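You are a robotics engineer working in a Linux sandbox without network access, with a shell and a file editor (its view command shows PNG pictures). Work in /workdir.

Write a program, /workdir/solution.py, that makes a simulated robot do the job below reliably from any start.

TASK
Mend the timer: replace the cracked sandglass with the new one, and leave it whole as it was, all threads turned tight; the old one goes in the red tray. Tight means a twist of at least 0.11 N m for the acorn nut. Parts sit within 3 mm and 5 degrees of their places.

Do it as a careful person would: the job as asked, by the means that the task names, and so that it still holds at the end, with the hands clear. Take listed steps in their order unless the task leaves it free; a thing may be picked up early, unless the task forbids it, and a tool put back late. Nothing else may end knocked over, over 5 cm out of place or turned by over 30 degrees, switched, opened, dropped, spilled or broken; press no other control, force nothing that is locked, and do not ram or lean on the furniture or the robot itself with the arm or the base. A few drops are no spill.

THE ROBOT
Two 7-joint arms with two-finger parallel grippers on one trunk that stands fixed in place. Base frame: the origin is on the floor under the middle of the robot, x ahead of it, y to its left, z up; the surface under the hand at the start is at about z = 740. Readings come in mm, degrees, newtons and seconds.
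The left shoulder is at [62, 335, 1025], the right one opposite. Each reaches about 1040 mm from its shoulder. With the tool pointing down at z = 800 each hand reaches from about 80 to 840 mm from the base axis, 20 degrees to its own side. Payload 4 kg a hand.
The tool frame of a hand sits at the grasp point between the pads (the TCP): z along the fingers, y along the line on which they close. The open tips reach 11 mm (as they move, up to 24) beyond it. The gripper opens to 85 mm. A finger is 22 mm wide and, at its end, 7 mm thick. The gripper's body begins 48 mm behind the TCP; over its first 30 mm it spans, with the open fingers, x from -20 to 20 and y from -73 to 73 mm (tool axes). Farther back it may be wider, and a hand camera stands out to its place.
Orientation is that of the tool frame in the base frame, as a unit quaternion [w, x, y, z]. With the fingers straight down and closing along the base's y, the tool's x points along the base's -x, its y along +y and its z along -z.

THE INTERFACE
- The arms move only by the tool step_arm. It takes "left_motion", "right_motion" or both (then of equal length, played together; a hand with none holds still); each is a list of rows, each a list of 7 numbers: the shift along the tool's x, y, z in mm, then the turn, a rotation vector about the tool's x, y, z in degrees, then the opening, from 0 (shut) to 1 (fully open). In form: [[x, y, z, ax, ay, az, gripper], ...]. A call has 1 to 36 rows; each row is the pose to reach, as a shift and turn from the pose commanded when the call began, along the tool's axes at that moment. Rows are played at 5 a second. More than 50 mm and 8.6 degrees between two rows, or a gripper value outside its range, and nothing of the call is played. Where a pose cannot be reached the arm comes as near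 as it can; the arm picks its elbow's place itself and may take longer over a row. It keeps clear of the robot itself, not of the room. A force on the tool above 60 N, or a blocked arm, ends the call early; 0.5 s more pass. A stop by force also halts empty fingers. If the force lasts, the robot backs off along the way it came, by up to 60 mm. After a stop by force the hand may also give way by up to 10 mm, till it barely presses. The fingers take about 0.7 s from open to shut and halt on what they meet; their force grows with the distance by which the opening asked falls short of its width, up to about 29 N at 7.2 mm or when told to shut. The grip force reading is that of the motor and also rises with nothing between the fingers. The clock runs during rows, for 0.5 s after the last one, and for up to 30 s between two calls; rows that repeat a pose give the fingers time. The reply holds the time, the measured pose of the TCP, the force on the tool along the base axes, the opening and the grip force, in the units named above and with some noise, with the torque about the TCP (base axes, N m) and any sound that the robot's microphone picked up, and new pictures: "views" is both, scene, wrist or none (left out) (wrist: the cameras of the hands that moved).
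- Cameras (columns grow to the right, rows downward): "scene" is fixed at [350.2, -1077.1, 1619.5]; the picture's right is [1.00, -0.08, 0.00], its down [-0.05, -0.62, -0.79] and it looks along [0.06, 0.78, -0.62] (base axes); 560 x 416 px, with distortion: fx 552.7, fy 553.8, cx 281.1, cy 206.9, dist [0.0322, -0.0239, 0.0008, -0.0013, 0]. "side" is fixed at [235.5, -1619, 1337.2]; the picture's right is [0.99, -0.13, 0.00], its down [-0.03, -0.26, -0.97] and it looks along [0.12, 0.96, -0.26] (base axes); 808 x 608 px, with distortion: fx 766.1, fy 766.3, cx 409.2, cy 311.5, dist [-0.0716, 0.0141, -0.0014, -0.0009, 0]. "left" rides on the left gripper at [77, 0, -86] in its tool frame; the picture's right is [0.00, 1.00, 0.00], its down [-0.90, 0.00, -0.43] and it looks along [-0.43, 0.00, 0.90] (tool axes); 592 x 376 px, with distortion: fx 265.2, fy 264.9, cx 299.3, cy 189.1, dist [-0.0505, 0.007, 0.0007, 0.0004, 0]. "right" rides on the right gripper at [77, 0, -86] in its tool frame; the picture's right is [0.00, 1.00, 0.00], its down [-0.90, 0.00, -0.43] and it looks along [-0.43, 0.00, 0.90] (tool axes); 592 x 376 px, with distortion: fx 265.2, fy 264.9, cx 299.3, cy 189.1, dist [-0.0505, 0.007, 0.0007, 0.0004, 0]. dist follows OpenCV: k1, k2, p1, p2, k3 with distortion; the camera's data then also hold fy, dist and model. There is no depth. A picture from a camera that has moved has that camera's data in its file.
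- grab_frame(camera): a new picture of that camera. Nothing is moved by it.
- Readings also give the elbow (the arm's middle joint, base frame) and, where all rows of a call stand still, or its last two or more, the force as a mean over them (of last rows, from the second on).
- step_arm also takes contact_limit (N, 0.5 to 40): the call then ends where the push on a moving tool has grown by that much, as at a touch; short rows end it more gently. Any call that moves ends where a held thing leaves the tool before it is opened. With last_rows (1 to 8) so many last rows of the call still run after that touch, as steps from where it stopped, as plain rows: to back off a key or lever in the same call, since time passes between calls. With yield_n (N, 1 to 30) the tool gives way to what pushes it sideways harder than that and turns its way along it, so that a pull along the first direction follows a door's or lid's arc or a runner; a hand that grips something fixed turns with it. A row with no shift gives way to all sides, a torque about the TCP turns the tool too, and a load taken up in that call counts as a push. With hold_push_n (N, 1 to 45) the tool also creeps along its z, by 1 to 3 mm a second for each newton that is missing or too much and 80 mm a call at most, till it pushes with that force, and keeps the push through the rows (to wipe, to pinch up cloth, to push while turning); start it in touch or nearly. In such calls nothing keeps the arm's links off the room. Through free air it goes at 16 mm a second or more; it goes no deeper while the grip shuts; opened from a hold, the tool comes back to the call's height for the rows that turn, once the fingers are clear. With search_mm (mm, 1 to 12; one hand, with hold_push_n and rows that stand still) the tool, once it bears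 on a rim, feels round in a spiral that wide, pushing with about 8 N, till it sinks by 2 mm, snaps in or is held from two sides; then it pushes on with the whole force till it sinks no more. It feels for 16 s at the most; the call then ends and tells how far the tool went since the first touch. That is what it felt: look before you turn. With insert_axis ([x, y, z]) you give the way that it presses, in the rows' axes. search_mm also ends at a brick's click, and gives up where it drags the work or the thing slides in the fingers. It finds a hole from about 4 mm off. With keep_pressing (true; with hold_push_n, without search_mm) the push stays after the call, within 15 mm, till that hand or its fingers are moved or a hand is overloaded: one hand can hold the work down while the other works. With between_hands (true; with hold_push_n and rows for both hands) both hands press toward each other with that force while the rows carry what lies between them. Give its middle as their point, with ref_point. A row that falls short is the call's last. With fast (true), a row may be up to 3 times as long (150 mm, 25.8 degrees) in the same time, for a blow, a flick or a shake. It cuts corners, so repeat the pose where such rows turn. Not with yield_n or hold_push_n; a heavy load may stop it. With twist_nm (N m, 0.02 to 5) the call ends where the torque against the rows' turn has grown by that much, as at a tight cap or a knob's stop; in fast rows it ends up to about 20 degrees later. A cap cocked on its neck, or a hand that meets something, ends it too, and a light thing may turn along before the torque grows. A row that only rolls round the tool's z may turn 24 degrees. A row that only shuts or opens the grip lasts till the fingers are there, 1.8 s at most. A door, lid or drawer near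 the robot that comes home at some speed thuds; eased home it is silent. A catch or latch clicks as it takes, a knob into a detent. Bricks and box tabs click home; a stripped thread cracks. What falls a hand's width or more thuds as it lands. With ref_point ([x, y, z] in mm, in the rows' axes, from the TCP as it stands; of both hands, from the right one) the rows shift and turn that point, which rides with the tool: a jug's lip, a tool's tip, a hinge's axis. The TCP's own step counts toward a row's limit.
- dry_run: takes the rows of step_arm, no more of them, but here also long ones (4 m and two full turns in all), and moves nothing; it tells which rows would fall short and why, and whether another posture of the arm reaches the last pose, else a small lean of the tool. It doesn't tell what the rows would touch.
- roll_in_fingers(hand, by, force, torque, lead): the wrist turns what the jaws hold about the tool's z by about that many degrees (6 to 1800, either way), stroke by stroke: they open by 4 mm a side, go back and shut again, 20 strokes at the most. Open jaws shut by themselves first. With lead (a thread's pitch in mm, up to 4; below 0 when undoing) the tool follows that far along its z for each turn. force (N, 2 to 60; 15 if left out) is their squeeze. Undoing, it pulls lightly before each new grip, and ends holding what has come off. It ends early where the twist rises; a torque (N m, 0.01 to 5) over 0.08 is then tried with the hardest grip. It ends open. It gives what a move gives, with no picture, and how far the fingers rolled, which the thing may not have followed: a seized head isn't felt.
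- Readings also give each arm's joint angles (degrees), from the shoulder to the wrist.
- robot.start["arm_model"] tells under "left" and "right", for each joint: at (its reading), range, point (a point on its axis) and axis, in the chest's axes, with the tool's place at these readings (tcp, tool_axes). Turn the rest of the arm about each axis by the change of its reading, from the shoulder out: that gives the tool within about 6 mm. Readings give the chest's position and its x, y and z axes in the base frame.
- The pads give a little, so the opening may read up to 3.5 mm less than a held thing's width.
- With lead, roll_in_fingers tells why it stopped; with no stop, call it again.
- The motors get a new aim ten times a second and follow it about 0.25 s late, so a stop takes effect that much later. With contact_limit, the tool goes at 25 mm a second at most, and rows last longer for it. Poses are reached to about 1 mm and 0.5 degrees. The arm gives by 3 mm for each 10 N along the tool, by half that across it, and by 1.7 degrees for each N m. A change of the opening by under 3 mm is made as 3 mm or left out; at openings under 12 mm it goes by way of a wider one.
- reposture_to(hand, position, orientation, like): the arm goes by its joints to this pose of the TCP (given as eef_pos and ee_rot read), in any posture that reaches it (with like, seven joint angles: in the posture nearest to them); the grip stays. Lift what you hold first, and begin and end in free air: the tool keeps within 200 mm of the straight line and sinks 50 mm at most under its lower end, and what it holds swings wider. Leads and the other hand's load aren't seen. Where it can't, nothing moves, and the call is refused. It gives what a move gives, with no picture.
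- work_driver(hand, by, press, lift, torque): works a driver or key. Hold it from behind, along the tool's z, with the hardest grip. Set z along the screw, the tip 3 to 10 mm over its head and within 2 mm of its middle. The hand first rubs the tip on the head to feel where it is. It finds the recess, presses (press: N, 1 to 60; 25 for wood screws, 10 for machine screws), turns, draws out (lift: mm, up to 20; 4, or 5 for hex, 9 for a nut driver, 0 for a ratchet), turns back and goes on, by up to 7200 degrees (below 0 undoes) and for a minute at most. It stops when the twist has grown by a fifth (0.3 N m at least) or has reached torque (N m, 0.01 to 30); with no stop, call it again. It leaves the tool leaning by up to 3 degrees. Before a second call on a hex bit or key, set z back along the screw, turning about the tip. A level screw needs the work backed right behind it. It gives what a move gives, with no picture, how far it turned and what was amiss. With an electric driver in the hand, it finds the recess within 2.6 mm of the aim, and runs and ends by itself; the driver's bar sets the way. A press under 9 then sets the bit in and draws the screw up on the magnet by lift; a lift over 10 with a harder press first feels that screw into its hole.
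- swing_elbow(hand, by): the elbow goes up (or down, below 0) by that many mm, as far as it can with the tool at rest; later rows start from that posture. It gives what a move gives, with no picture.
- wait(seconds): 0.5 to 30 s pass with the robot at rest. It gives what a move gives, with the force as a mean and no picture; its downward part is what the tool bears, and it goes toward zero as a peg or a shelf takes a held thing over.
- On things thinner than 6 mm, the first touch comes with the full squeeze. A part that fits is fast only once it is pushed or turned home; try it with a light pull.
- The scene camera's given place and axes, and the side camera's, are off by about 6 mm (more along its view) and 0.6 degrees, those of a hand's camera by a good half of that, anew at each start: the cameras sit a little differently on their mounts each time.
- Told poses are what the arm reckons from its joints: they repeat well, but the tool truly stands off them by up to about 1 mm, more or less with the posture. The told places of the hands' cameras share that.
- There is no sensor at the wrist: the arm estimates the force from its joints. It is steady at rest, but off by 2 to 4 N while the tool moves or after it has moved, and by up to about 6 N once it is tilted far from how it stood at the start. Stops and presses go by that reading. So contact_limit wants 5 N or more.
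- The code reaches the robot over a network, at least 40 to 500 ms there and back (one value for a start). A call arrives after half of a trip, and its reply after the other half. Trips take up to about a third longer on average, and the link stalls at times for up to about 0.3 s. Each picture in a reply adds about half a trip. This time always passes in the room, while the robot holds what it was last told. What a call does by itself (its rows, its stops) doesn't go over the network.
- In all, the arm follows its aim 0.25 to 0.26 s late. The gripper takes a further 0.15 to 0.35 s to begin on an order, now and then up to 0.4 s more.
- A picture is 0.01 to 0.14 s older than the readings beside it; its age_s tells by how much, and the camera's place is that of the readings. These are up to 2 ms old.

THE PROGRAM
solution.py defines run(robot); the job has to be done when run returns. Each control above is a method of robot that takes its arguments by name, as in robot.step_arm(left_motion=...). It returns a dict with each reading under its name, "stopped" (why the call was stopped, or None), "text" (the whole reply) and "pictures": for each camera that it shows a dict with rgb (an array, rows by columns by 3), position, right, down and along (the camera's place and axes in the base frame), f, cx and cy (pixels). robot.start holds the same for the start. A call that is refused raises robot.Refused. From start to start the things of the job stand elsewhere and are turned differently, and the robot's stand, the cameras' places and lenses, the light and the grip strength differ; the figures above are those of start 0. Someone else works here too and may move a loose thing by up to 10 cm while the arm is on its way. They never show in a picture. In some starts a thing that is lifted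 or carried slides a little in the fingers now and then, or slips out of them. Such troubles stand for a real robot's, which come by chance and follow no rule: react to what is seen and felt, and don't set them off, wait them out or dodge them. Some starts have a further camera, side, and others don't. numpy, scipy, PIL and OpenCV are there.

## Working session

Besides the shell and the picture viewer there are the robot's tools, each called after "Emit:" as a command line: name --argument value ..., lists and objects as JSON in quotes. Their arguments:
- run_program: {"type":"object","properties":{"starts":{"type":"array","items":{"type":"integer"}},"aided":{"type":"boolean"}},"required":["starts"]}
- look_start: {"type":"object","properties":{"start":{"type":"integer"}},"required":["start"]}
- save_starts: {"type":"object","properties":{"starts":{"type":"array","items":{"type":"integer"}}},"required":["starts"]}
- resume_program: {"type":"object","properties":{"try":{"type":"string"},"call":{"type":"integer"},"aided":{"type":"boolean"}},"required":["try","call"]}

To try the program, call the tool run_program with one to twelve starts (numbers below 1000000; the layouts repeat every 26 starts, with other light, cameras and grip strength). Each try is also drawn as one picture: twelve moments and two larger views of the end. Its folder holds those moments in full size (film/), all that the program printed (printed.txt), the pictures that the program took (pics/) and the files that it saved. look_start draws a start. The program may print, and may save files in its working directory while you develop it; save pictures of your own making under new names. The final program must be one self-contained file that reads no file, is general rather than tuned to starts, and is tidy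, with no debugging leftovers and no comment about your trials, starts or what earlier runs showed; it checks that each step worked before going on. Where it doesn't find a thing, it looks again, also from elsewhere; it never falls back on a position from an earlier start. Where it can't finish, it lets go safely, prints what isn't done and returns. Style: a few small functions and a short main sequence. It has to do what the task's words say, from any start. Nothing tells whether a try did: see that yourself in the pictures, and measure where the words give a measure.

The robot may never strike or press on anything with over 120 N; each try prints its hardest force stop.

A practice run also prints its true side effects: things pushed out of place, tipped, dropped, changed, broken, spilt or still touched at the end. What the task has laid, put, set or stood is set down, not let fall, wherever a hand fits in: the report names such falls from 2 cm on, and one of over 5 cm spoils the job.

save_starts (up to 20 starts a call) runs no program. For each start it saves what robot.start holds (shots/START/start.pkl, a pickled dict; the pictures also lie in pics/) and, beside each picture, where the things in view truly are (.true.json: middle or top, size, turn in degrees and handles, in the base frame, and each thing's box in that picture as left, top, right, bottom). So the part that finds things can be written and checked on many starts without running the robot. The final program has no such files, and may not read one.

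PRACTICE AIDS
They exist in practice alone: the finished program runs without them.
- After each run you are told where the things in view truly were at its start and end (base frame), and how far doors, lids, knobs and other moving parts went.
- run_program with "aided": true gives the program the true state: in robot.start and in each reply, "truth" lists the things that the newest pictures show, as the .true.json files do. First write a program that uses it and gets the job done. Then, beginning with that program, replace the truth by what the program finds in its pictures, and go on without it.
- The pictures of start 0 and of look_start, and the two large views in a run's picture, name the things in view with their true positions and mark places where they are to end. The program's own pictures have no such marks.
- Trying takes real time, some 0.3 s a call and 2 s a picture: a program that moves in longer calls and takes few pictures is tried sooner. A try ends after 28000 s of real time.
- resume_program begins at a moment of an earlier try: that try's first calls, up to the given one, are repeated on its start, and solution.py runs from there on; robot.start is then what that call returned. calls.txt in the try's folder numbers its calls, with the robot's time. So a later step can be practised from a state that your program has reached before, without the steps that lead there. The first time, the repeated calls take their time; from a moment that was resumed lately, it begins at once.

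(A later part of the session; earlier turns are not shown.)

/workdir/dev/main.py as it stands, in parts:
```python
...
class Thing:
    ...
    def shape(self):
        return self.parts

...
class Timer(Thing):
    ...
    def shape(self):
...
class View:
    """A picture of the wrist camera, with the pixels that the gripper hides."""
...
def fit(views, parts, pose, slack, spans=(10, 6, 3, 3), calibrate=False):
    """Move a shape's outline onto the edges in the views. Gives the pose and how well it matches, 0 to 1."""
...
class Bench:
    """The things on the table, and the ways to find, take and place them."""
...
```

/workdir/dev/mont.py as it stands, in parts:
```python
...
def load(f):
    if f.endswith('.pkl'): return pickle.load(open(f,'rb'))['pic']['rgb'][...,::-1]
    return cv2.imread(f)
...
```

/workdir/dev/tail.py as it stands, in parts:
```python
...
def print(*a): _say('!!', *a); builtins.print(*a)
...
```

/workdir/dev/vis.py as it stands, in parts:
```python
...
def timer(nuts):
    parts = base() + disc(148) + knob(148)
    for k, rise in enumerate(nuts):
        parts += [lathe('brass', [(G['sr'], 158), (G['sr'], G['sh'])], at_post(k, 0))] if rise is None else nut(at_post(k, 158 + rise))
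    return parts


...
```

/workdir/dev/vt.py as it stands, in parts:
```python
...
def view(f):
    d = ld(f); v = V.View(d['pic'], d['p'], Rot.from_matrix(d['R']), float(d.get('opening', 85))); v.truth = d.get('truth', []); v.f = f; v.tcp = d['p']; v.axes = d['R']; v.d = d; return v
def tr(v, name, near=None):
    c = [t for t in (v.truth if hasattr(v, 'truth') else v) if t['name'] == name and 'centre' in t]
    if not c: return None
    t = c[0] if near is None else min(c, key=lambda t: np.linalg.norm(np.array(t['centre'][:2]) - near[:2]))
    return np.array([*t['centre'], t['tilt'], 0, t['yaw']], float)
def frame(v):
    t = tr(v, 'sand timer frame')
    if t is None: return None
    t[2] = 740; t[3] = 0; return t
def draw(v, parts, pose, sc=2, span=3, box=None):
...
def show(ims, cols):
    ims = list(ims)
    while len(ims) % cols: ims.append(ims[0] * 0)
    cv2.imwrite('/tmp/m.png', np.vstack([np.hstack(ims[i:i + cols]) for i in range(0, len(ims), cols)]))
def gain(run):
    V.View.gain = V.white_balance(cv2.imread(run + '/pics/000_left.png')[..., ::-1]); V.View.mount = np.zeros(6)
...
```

```bash
cd /workdir; for s in 30 31 32 42; do echo "--- $s"; cut -c1-210 runs/011_start$s/log.txt | head -70; done
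```

```text
--- 30
3 == find_parts 5
7 ['stopped', 'text', 'taken', 'truth', 'pictures']
13  search timer 3 True [596.9  71.  749.6   0.    0.   20. ] m 0.47 err [-2.1 -5.   9.6] tilt 0 dyaw -0.0
13  search tray 3 True [ 443.2 -197.9  730.6    0.     0.    73.6] m 0.62 
13  search new sandglass 3 True [ 575.3 -423.7  764.5   90.     0.    26.4] m 0.36 err [ 263.6 -786.7   -0.5] tilt 90
13 == calibrate_camera 26
18  #4 spot timer [594.7  70.8 747.2  19.8] m 0.68 err [-4.3 -5.2  7.2] tilt 0 dyaw -0.2 hand [596.7  71.  964.3] 45 0
19  #5 spot timer [594.7  70.7 747.2  19.7] m 0.71 err [-4.3 -5.3  7.2] tilt 0 dyaw -0.3 hand [576.8  79.5 966.3] 45 -0
22  search timer 1 True [605.1  71.7 747.1   0.    0.   19.7] m 0.65 err [ 6.1 -4.3  7.1] tilt 0 dyaw -0.3
22  #6 spot timer [605.1  71.7 747.1  19.7] m 0.65 err [ 6.1 -4.3  7.1] tilt 0 dyaw -0.3 hand [598.6 124.8 964.8] 130 0
26  search timer 1 True [604.   82.6 747.    0.    0.   19.8] m 0.67 err [5.  6.6 7. ] tilt 0 dyaw -0.2
26  #7 spot timer [604.   82.6 747.   19.8] m 0.67 err [5.  6.6 7. ] tilt 0 dyaw -0.2 hand [558.6  87.9 964.7] 225 0
30  search timer 1 False
47  search timer 3 True [597.   71.3 749.3   0.    0.   20.3] m 0.46 err [-2.  -4.7  9.3] tilt 0 dyaw 0.3
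47  #11 spot timer [597.   71.3 749.3  20.3] m 0.46 err [-2.  -4.7  9.3] tilt 0 dyaw 0.3 hand [ 420.4  370.2 1129.7] 39 -0
47 mount [ 3.4  2.3  9.3 -1.6  1.   4.6] 0.68
47 == stand_new_glass 87
52    SHORT [ 609.9 -493.6] 965.0 116.39054585198363 0 at [ 530.6 -137.2 1031.5] 87 0 [44.6, 62.8, -3.1, 4.1, 3.1, 113.1, 48.5]
52  search new sandglass 1 True [359.3 301.3 779.   90.    0.  191.9] m 0.47 err [22.3 11.4 14. ] tilt 90
52  #12 spot new sandglass [359.3 301.3 779.  191.9] m 0.47 err [22.3 11.4 14. ] tilt 90 hand [ 530.6 -137.2 1031.5] 131 0
60  search new sandglass 1 True [366.6 321.8 763.1  90.    0.  260.8] m 0.63 err [-0.9  0.  -1.9] tilt 90
60  #13 spot new sandglass [366.6 321.8 763.1 260.8] m 0.63 err [-0.9  0.  -1.9] tilt 90 hand [342.1 377.6 965.1] 273 -0
63  #14 spot new sandglass [367.1 323.3 764.  260.8] m 0.72 err [-0.4  1.5 -1. ] tilt 90 hand [289.5 334.2 965.7] 349 -0
65  #15 spot new sandglass [368.2 321.9 760.  261.4] m 0.43 err [ 0.6 -0.3 -5. ] tilt 90 hand [289.9 336.2 813.6] 349 -0
68    SHORT [291.  333.6] 759.9627621408089 None None at [293.6 333.4 774.6] 351 -0 [-1.1, 28.1, -0.4, 144.9, 3.7, 7.5, -174.4]
70  #16 held new sandglass [-75.1  -0.3  12.7] [761.6  87.7  -0.6] m 0.47 err [ 0.3 -0.2 -1.8] tilt 90
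85  #17 held new sandglass [-74.5  -1.   10.4] [806.5   0.9  -0.8] m 0.75 err [-0.1  1.5 -0.5] tilt 1
90    stop [515.4, 457.4, 840.4] [2.5, 0.7, 1.2] stopped in row 13 (left hand): the force on the tool changed by as much as was asked; the commanded pose now l 
--- 31
4 == find_parts 6
6 ['stopped', 'text', 'taken', 'truth', 'pictures']
12  search timer 3 True [379.9  16.2 735.5   0.    0.  -23.4] m 0.53 err [ 2.9 -2.8 -4.5] tilt 0 dyaw -0.4
12  search tray 3 True [ 471.7 -218.6  731.6    0.     0.    89.6] m 0.62 
12  search new sandglass 3 True [ 572.  -427.3  770.7   90.     0.    -1.8] m 0.42 err [ 242.8 -776.3    5.7] tilt 90
12 == calibrate_camera 25
17  #4 spot timer [379.6  17.5 735.7 -23.2] m 0.74 err [ 2.6 -1.5 -4.3] tilt 0 dyaw -0.2 hand [380.8  15.5 964.3] 45 0
18  #5 spot timer [379.2  16.9 735.4 -23.5] m 0.71 err [ 2.2 -2.1 -4.6] tilt 0 dyaw -0.5 hand [366.   32.5 964.7] 45 0
22  #6 spot timer [377.4  21.9 734.9 -23.5] m 0.77 err [ 0.4  2.9 -5.1] tilt 0 dyaw -0.5 hand [400.4  66.9 965.2] 129 0
25  #7 spot timer [373.3  20.2 735.  -23.3] m 0.81 err [-3.7  1.2 -5. ] tilt 0 dyaw -0.3 hand [350.8  45.6 965.5] 225 0
29  #8 spot timer [375.5  15.6 735.2 -23.6] m 0.74 err [-1.5 -3.4 -4.8] tilt 0 dyaw -0.6 hand [330.   -4.2 964.6] 322 1
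29 mount [-0.3 -0.9 -5.4 -1.4  6.  -6.1] 0.76
29 == stand_new_glass 55
32    SHORT [ 569.6 -505.2] 965.0 88.19425659462586 0 at [ 444.1 -243.8  963.6] 183 0 [56.3, 69.0, 13.7, 2.4, -13.8, 108.9, -58.8]
32  search new sandglass 1 False
46  search new sandglass 3 True [ 576.1 -424.   770.2   90.     0.    -1.9] m 0.41 err [ 246.9 -773.     5.2] tilt 90
46  #12 spot new sandglass [ 576.1 -424.   770.2   -1.9] m 0.41 err [ 246.9 -773.     5.2] tilt 90 hand [ 419.3  370.2 1130.1] 39 1
51    SHORT [ 573.6 -502. ] 965.0 88.12536848550278 0 at [ 512.5 -153.5 1027. ] 71 1 [47.0, 63.4, 3.7, 3.3, -3.3, 113.9, 62.6]
51  search new sandglass 1 False
60  search new sandglass 3 True [ 576.5 -424.5  769.4   90.     0.   353.5] m 0.41 err [ 244.1 -773.2    4.4] tilt 90
60  #16 spot new sandglass [ 576.5 -424.5  769.4  353.5] m 0.41 err [ 244.1 -773.2    4.4] tilt 90 hand [ 421.1  370.8 1129.4] 38 1
65    SHORT [ 567.7 -502. ] 965.0 83.53522864488842 0 at [ 511.3 -158.  1028.5] 68 0 [47.3, 64.2, 7.7, 1.0, -7.4, 114.8, 64.5]
65  search new sandglass 1 False
74  search new sandglass 3 True [ 576.4 -424.1  768.5   90.     0.    -6.2] m 0.41 err [ 244.2 -772.8    3.5] tilt 90
74  #20 spot new sandglass [ 576.4 -424.1  768.5   -6.2] m 0.41 err [ 244.2 -772.8    3.5] tilt 90 hand [ 420.8  369.9 1132.4] 39 0
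79    SHORT [ 568.  -501.6] 965.0 83.81424441807968 0 at [ 508.6 -160.4 1026.3] 68 0 [47.8, 63.4, 10.6, 3.2, -10.2, 113.6, 64.5]
79  search new sandglass 1 False
88  search new sandglass 3 True [ 575.4 -423.6  769.9   90.     0.    -6.3] m 0.39 err [ 243.2 -772.3    4.9] tilt 90
88  #24 spot new sandglass [ 575.4 -423.6  769.9   -6.3] m 0.39 err [ 243.2 -772.3    4.9] tilt 90 hand [ 420.5  370.4 1129.9] 39 1
88 !! stand_new_glass: the hand does not get to the new sandglass
94    SHORT [ 566.9 -501.1] 965.0 83.73913129456918 0 at [ 508.2 -159.5 1030.5] 68 0 [47.9, 63.3, 22.8, 2.2, -22.3, 114.7, 64.6]
94  search new sandglass 1 False
103  search new sandglass 3 True [ 576.  -423.7  769.1   90.     0.    -6.3] m 0.45 err [ 243.8 -772.5    4.1] tilt 90
103  #28 spot new sandglass [ 576.  -423.7  769.1   -6.3] m 0.45 err [ 243.8 -772.5    4.1] tilt 90 hand [ 419.   369.8 1130.4] 39 1
108    SHORT [ 567.5 -501.3] 965.0 83.74637289309476 0 at [ 509.  -159.3 1030.4] 68 0 [48.1, 63.3, 28.9, 2.2, -28.2, 114.8, 64.7]
108  search new sandglass 1 False
117  search new sandglass 3 True [365.2 306.  765.6  90.    0.  264.7] m 0.67 err [-1.6 -0.4  0.6] tilt 90
117  #32 spot new sandglass [365.2 306.  765.6 264.7] m 0.67 err [-1.6 -0.4  0.6] tilt 90 hand [ 420.1  369.5 1129.6] 39 0
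128  #33 spot new sandglass [367.5 306.5 763.7 264.9] m 0.76 err [ 0.7 -0.  -1.3] tilt 90 hand [288.1 313.4 964.2] 359 0
133  search new sandglass 1 True [374.5 304.7 762.9  90.    0.   80.4] m 0.47 err [ 84.9 -11.8  -2.1] tilt 90
133  #34 spot new sandglass [374.5 304.7 762.9  80.4] m 0.47 err [ 84.9 -11.8  -2.1] tilt 90 hand [289.6 313.2 814.2] 359 0
133 !! stand_new_glass: the new sandglass has moved
142  search new sandglass 1 True [367.3 304.9 765.6  90.    0.  253.7] m 0.61 err [1.9 5.8 0.6] tilt 90
142  #35 spot new sandglass [367.3 304.9 765.6 253.7] m 0.61 err [1.9 5.8 0.6] tilt 90 hand [451.4 292.1 964.8] 176 0
148  #36 spot new sandglass [367.6 306.2 763.9 259.3] m 0.72 err [ 1.3  3.4 -1.1] tilt 90 hand [293.1 327.  965. ] 344 0
150  #37 spot new sandglass [367.7 305.8 764.8 264.6] m 0.70 err [ 0.9 -0.5 -0.2] tilt 90 hand [290.4 320.6 814.4] 352 -0
156  #38 held new sandglass [-77.8   0.5  -0.2] [765.4  90.7   0.1] m 0.42 err [ 0.2 -0.2 -0.1] tilt 90
169    SHORT [516.5 448.7] 903.8021713884141 90.32329969850832 -90.68262465468973 at [516.1 447.2 945.9] 90 -28 [-175.5, -61.2, -94.6, 80.4, -68.9, 117.2, 163.0]
170    SHORT [516.5 448.7] 883.8022027899954 89.82227190564655 -90.6801251287534 at [515.7 445.7 945.3] 90 -28 [-175.2, -61.1, -94.6, 80.7, -68.8, 117.0, 163.0]
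170  #39 held new sandglass [-77.6   0.1   2.2] [907.5  61.2  -0.5] m 0.71 err [-0.1  0.3  0.3] tilt 61
171    SHORT [516.1 448.5] 857.5918054485765 89.82180768448185 -88.7548673971319 at [515.  444.8 945. ] 90 -28 [-175.4, -61.1, -94.9, 81.0, -69.0, 117.2, 162.8]
172 !! stand_new_glass: the arm does not get there
174    SHORT None 987.6141768685899 None None at [513.6 439.7 979.5] 90 -28 [-175.4, -56.4, -96.7, 78.5, -65.6, 117.7, 159.4]
178    SHORT [ 400 -110] 1130 0 None at [ 416.5  -28.8 1105. ] 14 -28 [-147.7, -42.4, -174.9, 40.0, -24.8, 117.7, 130.8]
178  #40 held new sandglass [-77.7  -0.1   8.2] [1060.8   55.9   -0.8] m 0.57 err [0.7 0.7 0.6] tilt 55
181  #41 held new sandglass [-77.7  -0.1   8.2] [1086.2   56.1   -1. ] m 0.21 err [-1.   5.2  5. ] tilt 46
183    SHORT [420 370] 1130 45 None at [ 422.9  349.7 1129.1] 49 -28 [-175.3, -26.4, -139.9, 68.4, -25.5, 117.4, 161.1]
183  #42 held new sandglass [-77.7  -0.1   8.2] [1085.4   56.3   -0.8] m 0.18 err [3.2 3.9 6. ] tilt 46
193  #43 held new sandglass [-77.7  -0.1   8.2] [805.5   0.5   0.4] m 0.20 err [-7.7  1.4 -1.5] tilt 10
198    SHORT [599.5 104.1] 839.0897221369636 156.3901009251124 -84.35735642675694 at [600.1 105.4 846.4] 156 -84 [-157.4, -70.2, -172.6, 132.0, -175.6, 106.9, 174.7]
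--- 32
2 == find_parts 3
5 ['stopped', 'text', 'taken', 'truth', 'pictures']
11  search timer 3 True [504.1  -3.9 739.8   0.    0.   50.2] m 0.56 err [-5.9  1.1 -0.2] tilt 0 dyaw 0.2
11  search tray 3 True [ 540.9 -253.7  717.4    0.     0.   -79.4] m 0.88 
11  search new sandglass 3 True [407.1 210.  766.6  90.    0.  269.9] m 0.48 err [-6.9  1.1  1.6] tilt 90
11 == calibrate_camera 21
16  #4 spot timer [506.7  -3.2 736.2  49.9] m 0.80 err [-3.3  1.8 -3.8] tilt 0 dyaw -0.1 hand [505.5  -4.3 964.5] 45 -0
18  #5 spot timer [507.   -2.9 735.9  49.9] m 0.80 err [-3.   2.1 -4.1] tilt 0 dyaw -0.1 hand [490.8   8.8 965.6] 45 0
22  #6 spot timer [507.8  -8.8 736.   50. ] m 0.63 err [-2.2 -3.8 -4. ] tilt 0 dyaw -0.0 hand [520.3  49.4 964.9] 130 1
26  #7 spot timer [513.7  -8.2 736.4  49.7] m 0.73 err [ 3.7 -3.2 -3.6] tilt 0 dyaw -0.3 hand [475.4  20.9 965.1] 225 0
29  #8 spot timer [513.   -2.  736.8  49.9] m 0.73 err [ 3.   3.  -3.2] tilt 0 dyaw -0.1 hand [460.5 -31.6 964.7] 320 0
29 mount [-2.5  3.2 -2.3 -3.6 -1.6 -1.2] 0.73
29 == stand_new_glass 52
39  #9 spot new sandglass [406.6 209.  772.2 268.2] m 0.36 err [-7.4  1.3  7.2] tilt 90 hand [328.4 210.3 966. ] 24 -0
42  #10 spot new sandglass [405.2 209.3 770.8 268.8] m 0.56 err [-8.8  1.1  5.8] tilt 90 hand [328.2 211.4 821.4] 22 -0
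48  #11 held new sandglass [-77.6   0.4   0.1] [770.8  90.    0. ] m 0.30 err [-8.8  0.1  5.8] tilt 90
60  #12 held new sandglass [-79.4   1.   -0.3] [804.1   1.7   1.1] m 0.50 err [0.8 6.5 7. ] tilt 1
65    stop [516.9, 450.2, 853.2] [0.9, 0.2, 0.8] stopped in row 8 (left hand): the force on the tool changed by as much as was asked; the commanded pose now li 
66    stop [516.9, 449.9, 853.2] [1.2, 0.5, 1.0] stopped in row 4 (left hand): the force on the tool changed by as much as was asked; the commanded pose now li 
66 !! stand_new_glass: something is under the new sandglass
74    SHORT [ 400 -110] 1130 0 None at [ 426.9   18.5 1104.2] 21 -92 [2.3, 90.9, -109.1, 39.9, 7.0, 117.4, 76.1]
74  #13 held new sandglass [-80.8   0.8  -0.5] [1023.5    1.2    1.3] m 0.41 err [5.  1.1 5.4] tilt 2
77  #14 held new sandglass [-80.8   0.8  -0.5] [1049.4    1.3    1.5] m 0.29 err [1.3 5.  5.4] tilt 2
80    SHORT [420 370] 1130 45 None at [ 424.2  354.3 1129.9] 48 -92 [-46.5, 92.0, -111.5, 60.9, 0.4, 117.5, 68.8]
80  #15 held new sandglass [-88.1   2.2   2.1] [1041.9    4.3    2.5] m 0.42 err [-0.9  0.2 -1.2] tilt 2
80 !! letting go: there is no room for the new sandglass
--- 42
4 == find_parts 5
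7 ['stopped', 'text', 'taken', 'truth', 'pictures']
15  search timer 3 False
15 !! find_parts: the timer is nowhere to be seen
32  search timer 3 False
32 !! find_parts: the timer is nowhere to be seen
48  search timer 3 False
48 !! find_parts: the timer is nowhere to be seen
65  search timer 3 False
65 !! find_parts: the timer is nowhere to be seen
70 !! Not done: find parts, calibrate camera, stand new glass, draw timer near, unscrew, unscrew, unscrew, remove plate, discard old glass, insert new glass, replace plate, screw on, screw on, screw on, return 
```

```bash
cd /workdir; cat > /tmp/a.py <<'E'
import sys; sys.path.insert(0,'/workdir/dev')
from vt import *
ims=[]
for s in (42,47,39):
    run=f'runs/011_start{s}'; gain(run)
    vs=[view(f) for f in sorted(glob.glob(run+'/00[123]_*.pkl'))]
    b=V.Bench.__new__(V.Bench)
    class H: pass
    V.Hand=lambda r: H()
    b=V.Bench(None)
    F=[frame(v) for v in vs if frame(v) is not None][0]
    for v in vs:
        p,m=V.fit([v],b.timer.shape(),F,[8,8,4,0,0,5],(12,8,4,3)); print(s,p-F,m)
        ims.append(draw(v,b.timer.shape(),None,1))
    print(V.fit(vs,b.timer.shape(),F,[8,8,4,0,0,5],(12,8,4,3)),F)
show(ims,3)
E
python3 /tmp/a.py; grep -h mount runs/011*/log.txt
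```

```text
42 [ 2.98 -0.84 -0.81  0.    0.    0.57] 0.8488185781446261
42 [ 2.27  1.11 -0.51  0.    0.    0.85] 0.7036831716131762
42 [ 2.74 -0.72  0.95  0.    0.    0.04] 0.8333333333333334
(array([635.38, -15.99, 740.29,   0.  ,   0.  , -82.27]), np.float64(0.6514431357490714)) [633. -16. 740.   0.   0. -84.]
47 [-1.32  5.04 -3.22  0.    0.    0.48] 0.5941957420848448
47 [-2.79  0.6  -4.55  0.    0.    0.44] 0.5614781762892939
47 [-0.66  3.86 -2.44  0.    0.    0.29] 0.6124794607400763
(array([ 628.12,   30.68,  734.43,    0.  ,    0.  , -104.35]), np.float64(0.43019686742207847)) [ 629.   29.  740.    0.    0. -104.]
39 [ 5.12  2.33 -3.76  0.    0.    0.26] 0.796747765347176
39 [-1.76  4.1  -7.12  0.    0.   -0.07] 0.6977351154392426
39 [ 2.48  5.13 -7.64  0.    0.   -0.22] 0.7629106514597055
(array([ 625.48,  125.83,  731.12,    0.  ,    0.  , -111.87]), np.float64(0.4114402942198513)) [ 623.  121.  740.    0.    0. -111.]
42 mount [-5.2  0.9 -3.  -0.9 -0.8 -1.2] 0.77
47 mount [ 3.4  2.3  9.3 -1.6  1.   4.6] 0.68
29 mount [-0.3 -0.9 -5.4 -1.4  6.  -6.1] 0.76
29 mount [-2.5  3.2 -2.3 -3.6 -1.6 -1.2] 0.73
31 mount [-2.4  3.5 -0.7 -3.   0.3  0.5] 0.80
28 mount [-0.5 -0.3 -1.  -4.3  1.5 -2.9] 0.74
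32 mount [-2.8 -2.   4.4 -2.4  1.9  1.1] 0.69
38 mount [-1.8 -2.2 -2.7 -0.1  6.7 -2.1] 0.58
31 mount [-1.2  1.3 -3.7  2.  -3.   1.5] 0.69
```

View /tmp/m.png

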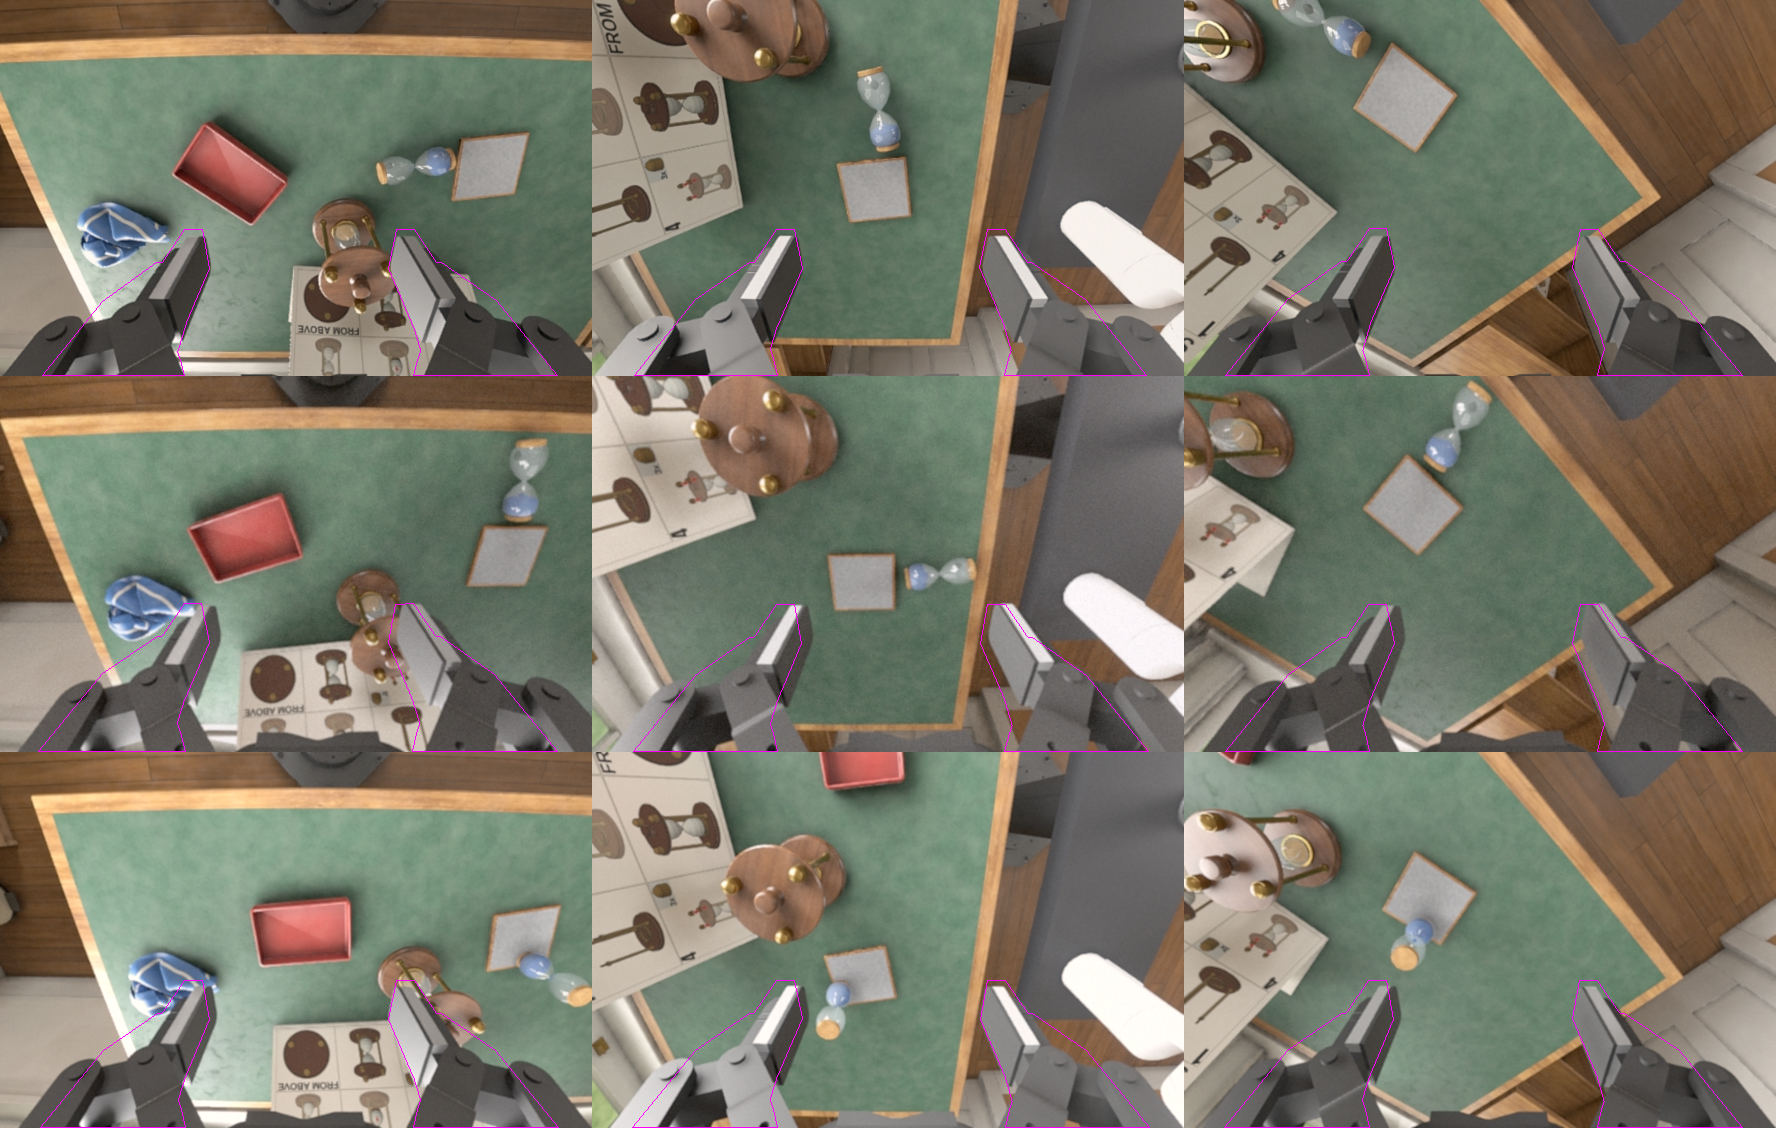

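```bash
cd /workdir; cat >> dev/vt.py <<'E'
def bench():
    class H: load = None
    keep = V.Hand; V.Hand = lambda r: H(); b = V.Bench(None); V.Hand = keep; return b
def loadrun(run, pat):
    gain(run); vs = [view(f) for f in sorted(glob.glob(run + '/' + pat))]
    return vs
E
cat > /tmp/a.py <<'E'
import sys; sys.path.insert(0,'/workdir/dev')
from vt import *
ims=[]; b=bench()
for s,n,pose in ((32,9,[406.6,209,772.2,90,0,268.2]),(32,10,[405.2,209.3,770.8,90,0,268.8]),(32,11,[405.2,209.3,770.8,90,0,268.8]),(31,34,[367.5,306.5,763.7,90,0,264.9]),(30,15,[368.2,321.9,760,90,0,261.4]),(31,37,[367.7,305.8,764.8,90,0,264.6])):
    v=loadrun(f'runs/011_start{s}',f'{n:03d}_*.pkl')[0]; V.View.mount=v.d['mount']
    ims.append(draw(v,b.new.shape(),np.array(pose),1.5)); print(tr(v,'new sandglass'))
show(ims,2)
E
python3 /tmp/a.py; python3 - <<'E'
import json,glob
for s in range(26):
    t=json.load(open(glob.glob(f'/workdir/shots/{s}/pics/000_scene.true.json')[0]))
    t=t if isinstance(t,list) else t.get('things',t)
    print(s,[(x['name'][:9],[int(c) for c in x.get('centre',x.get('top',[0,0,0]))[:2]],x.get('yaw') if 'glass' in x['name'] else '') for x in t if x['name'] in('sand timer frame','new sandglass','red tray') or 'dust' in x['name'] or 'board' in x['name']])
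E
```

```text
[375. 209. 765.  90.   0. -90.]
[375. 209. 765.  90.   0. -90.]
[375. 210. 765.  90.   0. -91.]
[328. 310. 765.  90.   0.  84.]
[329. 328. 765.  90.   0. -99.]
[328. 310. 765.  90.   0.  84.]
0 [('sand time', [346, -36], ''), ('new sandg', [542, 189], 55.0), ('red tray', [473, -296], ''), ('red tray', [473, -296], ''), ('glass boa', [492, 192], -80.0)]
1 [('sand time', [536, 79], ''), ('new sandg', [529, 286], -68.0), ('red tray', [573, -187], ''), ('red tray', [573, -187], '')]
2 [('sand time', [545, 87], ''), ('new sandg', [477, 292], -132.0), ('red tray', [486, -148], ''), ('red tray', [486, -148], ''), ('glass boa', [544, 300], -116.0)]
3 [('sand time', [545, 46], ''), ('new sandg', [419, 290], 127.0), ('red tray', [448, -200], ''), ('glass boa', [485, 319], -107.0), ('red tray', [448, -200], '')]
4 [('sand time', [599, 76], ''), ('new sandg', [329, 328], -99.0), ('red tray', [437, -210], ''), ('glass boa', [487, 255], -88.0), ('red tray', [437, -210], '')]
5 [('sand time', [377, 20], ''), ('new sandg', [328, 310], 84.0), ('red tray', [469, -237], ''), ('red tray', [469, -237], ''), ('glass boa', [482, 259], -94.0)]
6 [('sand time', [510, -5], ''), ('new sandg', [375, 209], -90.0), ('red tray', [533, -250], ''), ('red tray', [533, -250], ''), ('glass boa', [529, 195], -83.0)]
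7 [('sand time', [517, 45], ''), ('new sandg', [667, 301], -147.0), ('red tray', [607, -206], ''), ('red tray', [607, -206], '')]
8 [('sand time', [603, 142], ''), ('new sandg', [463, 398], -96.0), ('red tray', [519, -70], ''), ('red tray', [519, -70], '')]
9 [('sand time', [452, -37], ''), ('new sandg', [616, 195], -19.0), ('red tray', [538, -280], ''), ('red tray', [538, -280], '')]
10 [('sand time', [575, 24], ''), ('new sandg', [423, 218], -141.0), ('red tray', [473, -257], ''), ('red tray', [473, -257], ''), ('glass boa', [441, 218], -97.0)]
11 [('sand time', [533, 217], ''), ('new sandg', [512, 392], 128.0), ('red tray', [453, -61], ''), ('glass boa', [462, 413], -94.0), ('red tray', [453, -61], '')]
12 [('sand time', [496, 50], ''), ('new sandg', [544, 224], -33.0), ('red tray', [566, -232], ''), ('red tray', [566, -232], '')]
13 [('sand time', [623, 121], ''), ('new sandg', [585, 364], -143.0), ('red tray', [522, -107], ''), ('glass boa', [539, 340], -80.0), ('red tray', [522, -107], '')]
14 [('sand time', [368, 51], ''), ('new sandg', [446, 313], -179.0), ('red tray', [464, -152], ''), ('red tray', [464, -152], ''), ('glass boa', [491, 318], -94.0)]
15 [('sand time', [492, 86], ''), ('new sandg', [513, 292], 141.0), ('red tray', [461, -168], ''), ('red tray', [461, -168], ''), ('glass boa', [454, 299], -80.0)]
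16 [('sand time', [633, -16], ''), ('new sandg', [489, 102], 13.0), ('red tray', [511, -237], ''), ('red tray', [511, -237], ''), ('glass boa', [500, 260], -83.0), ('duster', [647, -496], '')]
17 [('sand time', [509, 29], ''), ('new sandg', [415, 178], -59.0), ('red tray', [461, -221], ''), ('red tray', [461, -221], ''), ('glass boa', [432, 219], -119.0)]
18 [('sand time', [627, 154], ''), ('new sandg', [385, 380], -103.0), ('red tray', [538, -145], '')]
19 [('sand time', [501, 48], ''), ('new sandg', [601, 313], 2.0), ('red tray', [592, -203], ''), ('red tray', [592, -203], ''), ('glass boa', [564, 286], -62.0)]
20 [('sand time', [453, 103], ''), ('new sandg', [422, 347], -165.0), ('red tray', [472, -142], ''), ('red tray', [472, -142], ''), ('glass boa', [484, 348], -91.0)]
21 [('sand time', [629, 29], ''), ('new sandg', [383, 270], -81.0), ('red tray', [493, -212], ''), ('red tray', [493, -212], ''), ('glass boa', [535, 300], -90.0)]
22 [('sand time', [386, 2], ''), ('new sandg', [426, 220], 70.0), ('red tray', [486, -220], ''), ('glass boa', [487, 260], -101.0), ('red tray', [486, -220], '')]
23 [('sand time', [607, 118], ''), ('new sandg', [485, 312], -23.0), ('red tray', [476, -211], '')]
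24 [('sand time', [692, 113], ''), ('new sandg', [619, 334], -120.0), ('red tray', [574, -109], ''), ('red tray', [574, -109], ''), ('glass boa', [565, 352], -95.0)]
25 [('sand time', [558, -32], ''), ('new sandg', [475, 132], 70.0), ('red tray', [512, -250], ''), ('glass boa', [534, 199], -86.0), ('red tray', [512, -250], '')]
```

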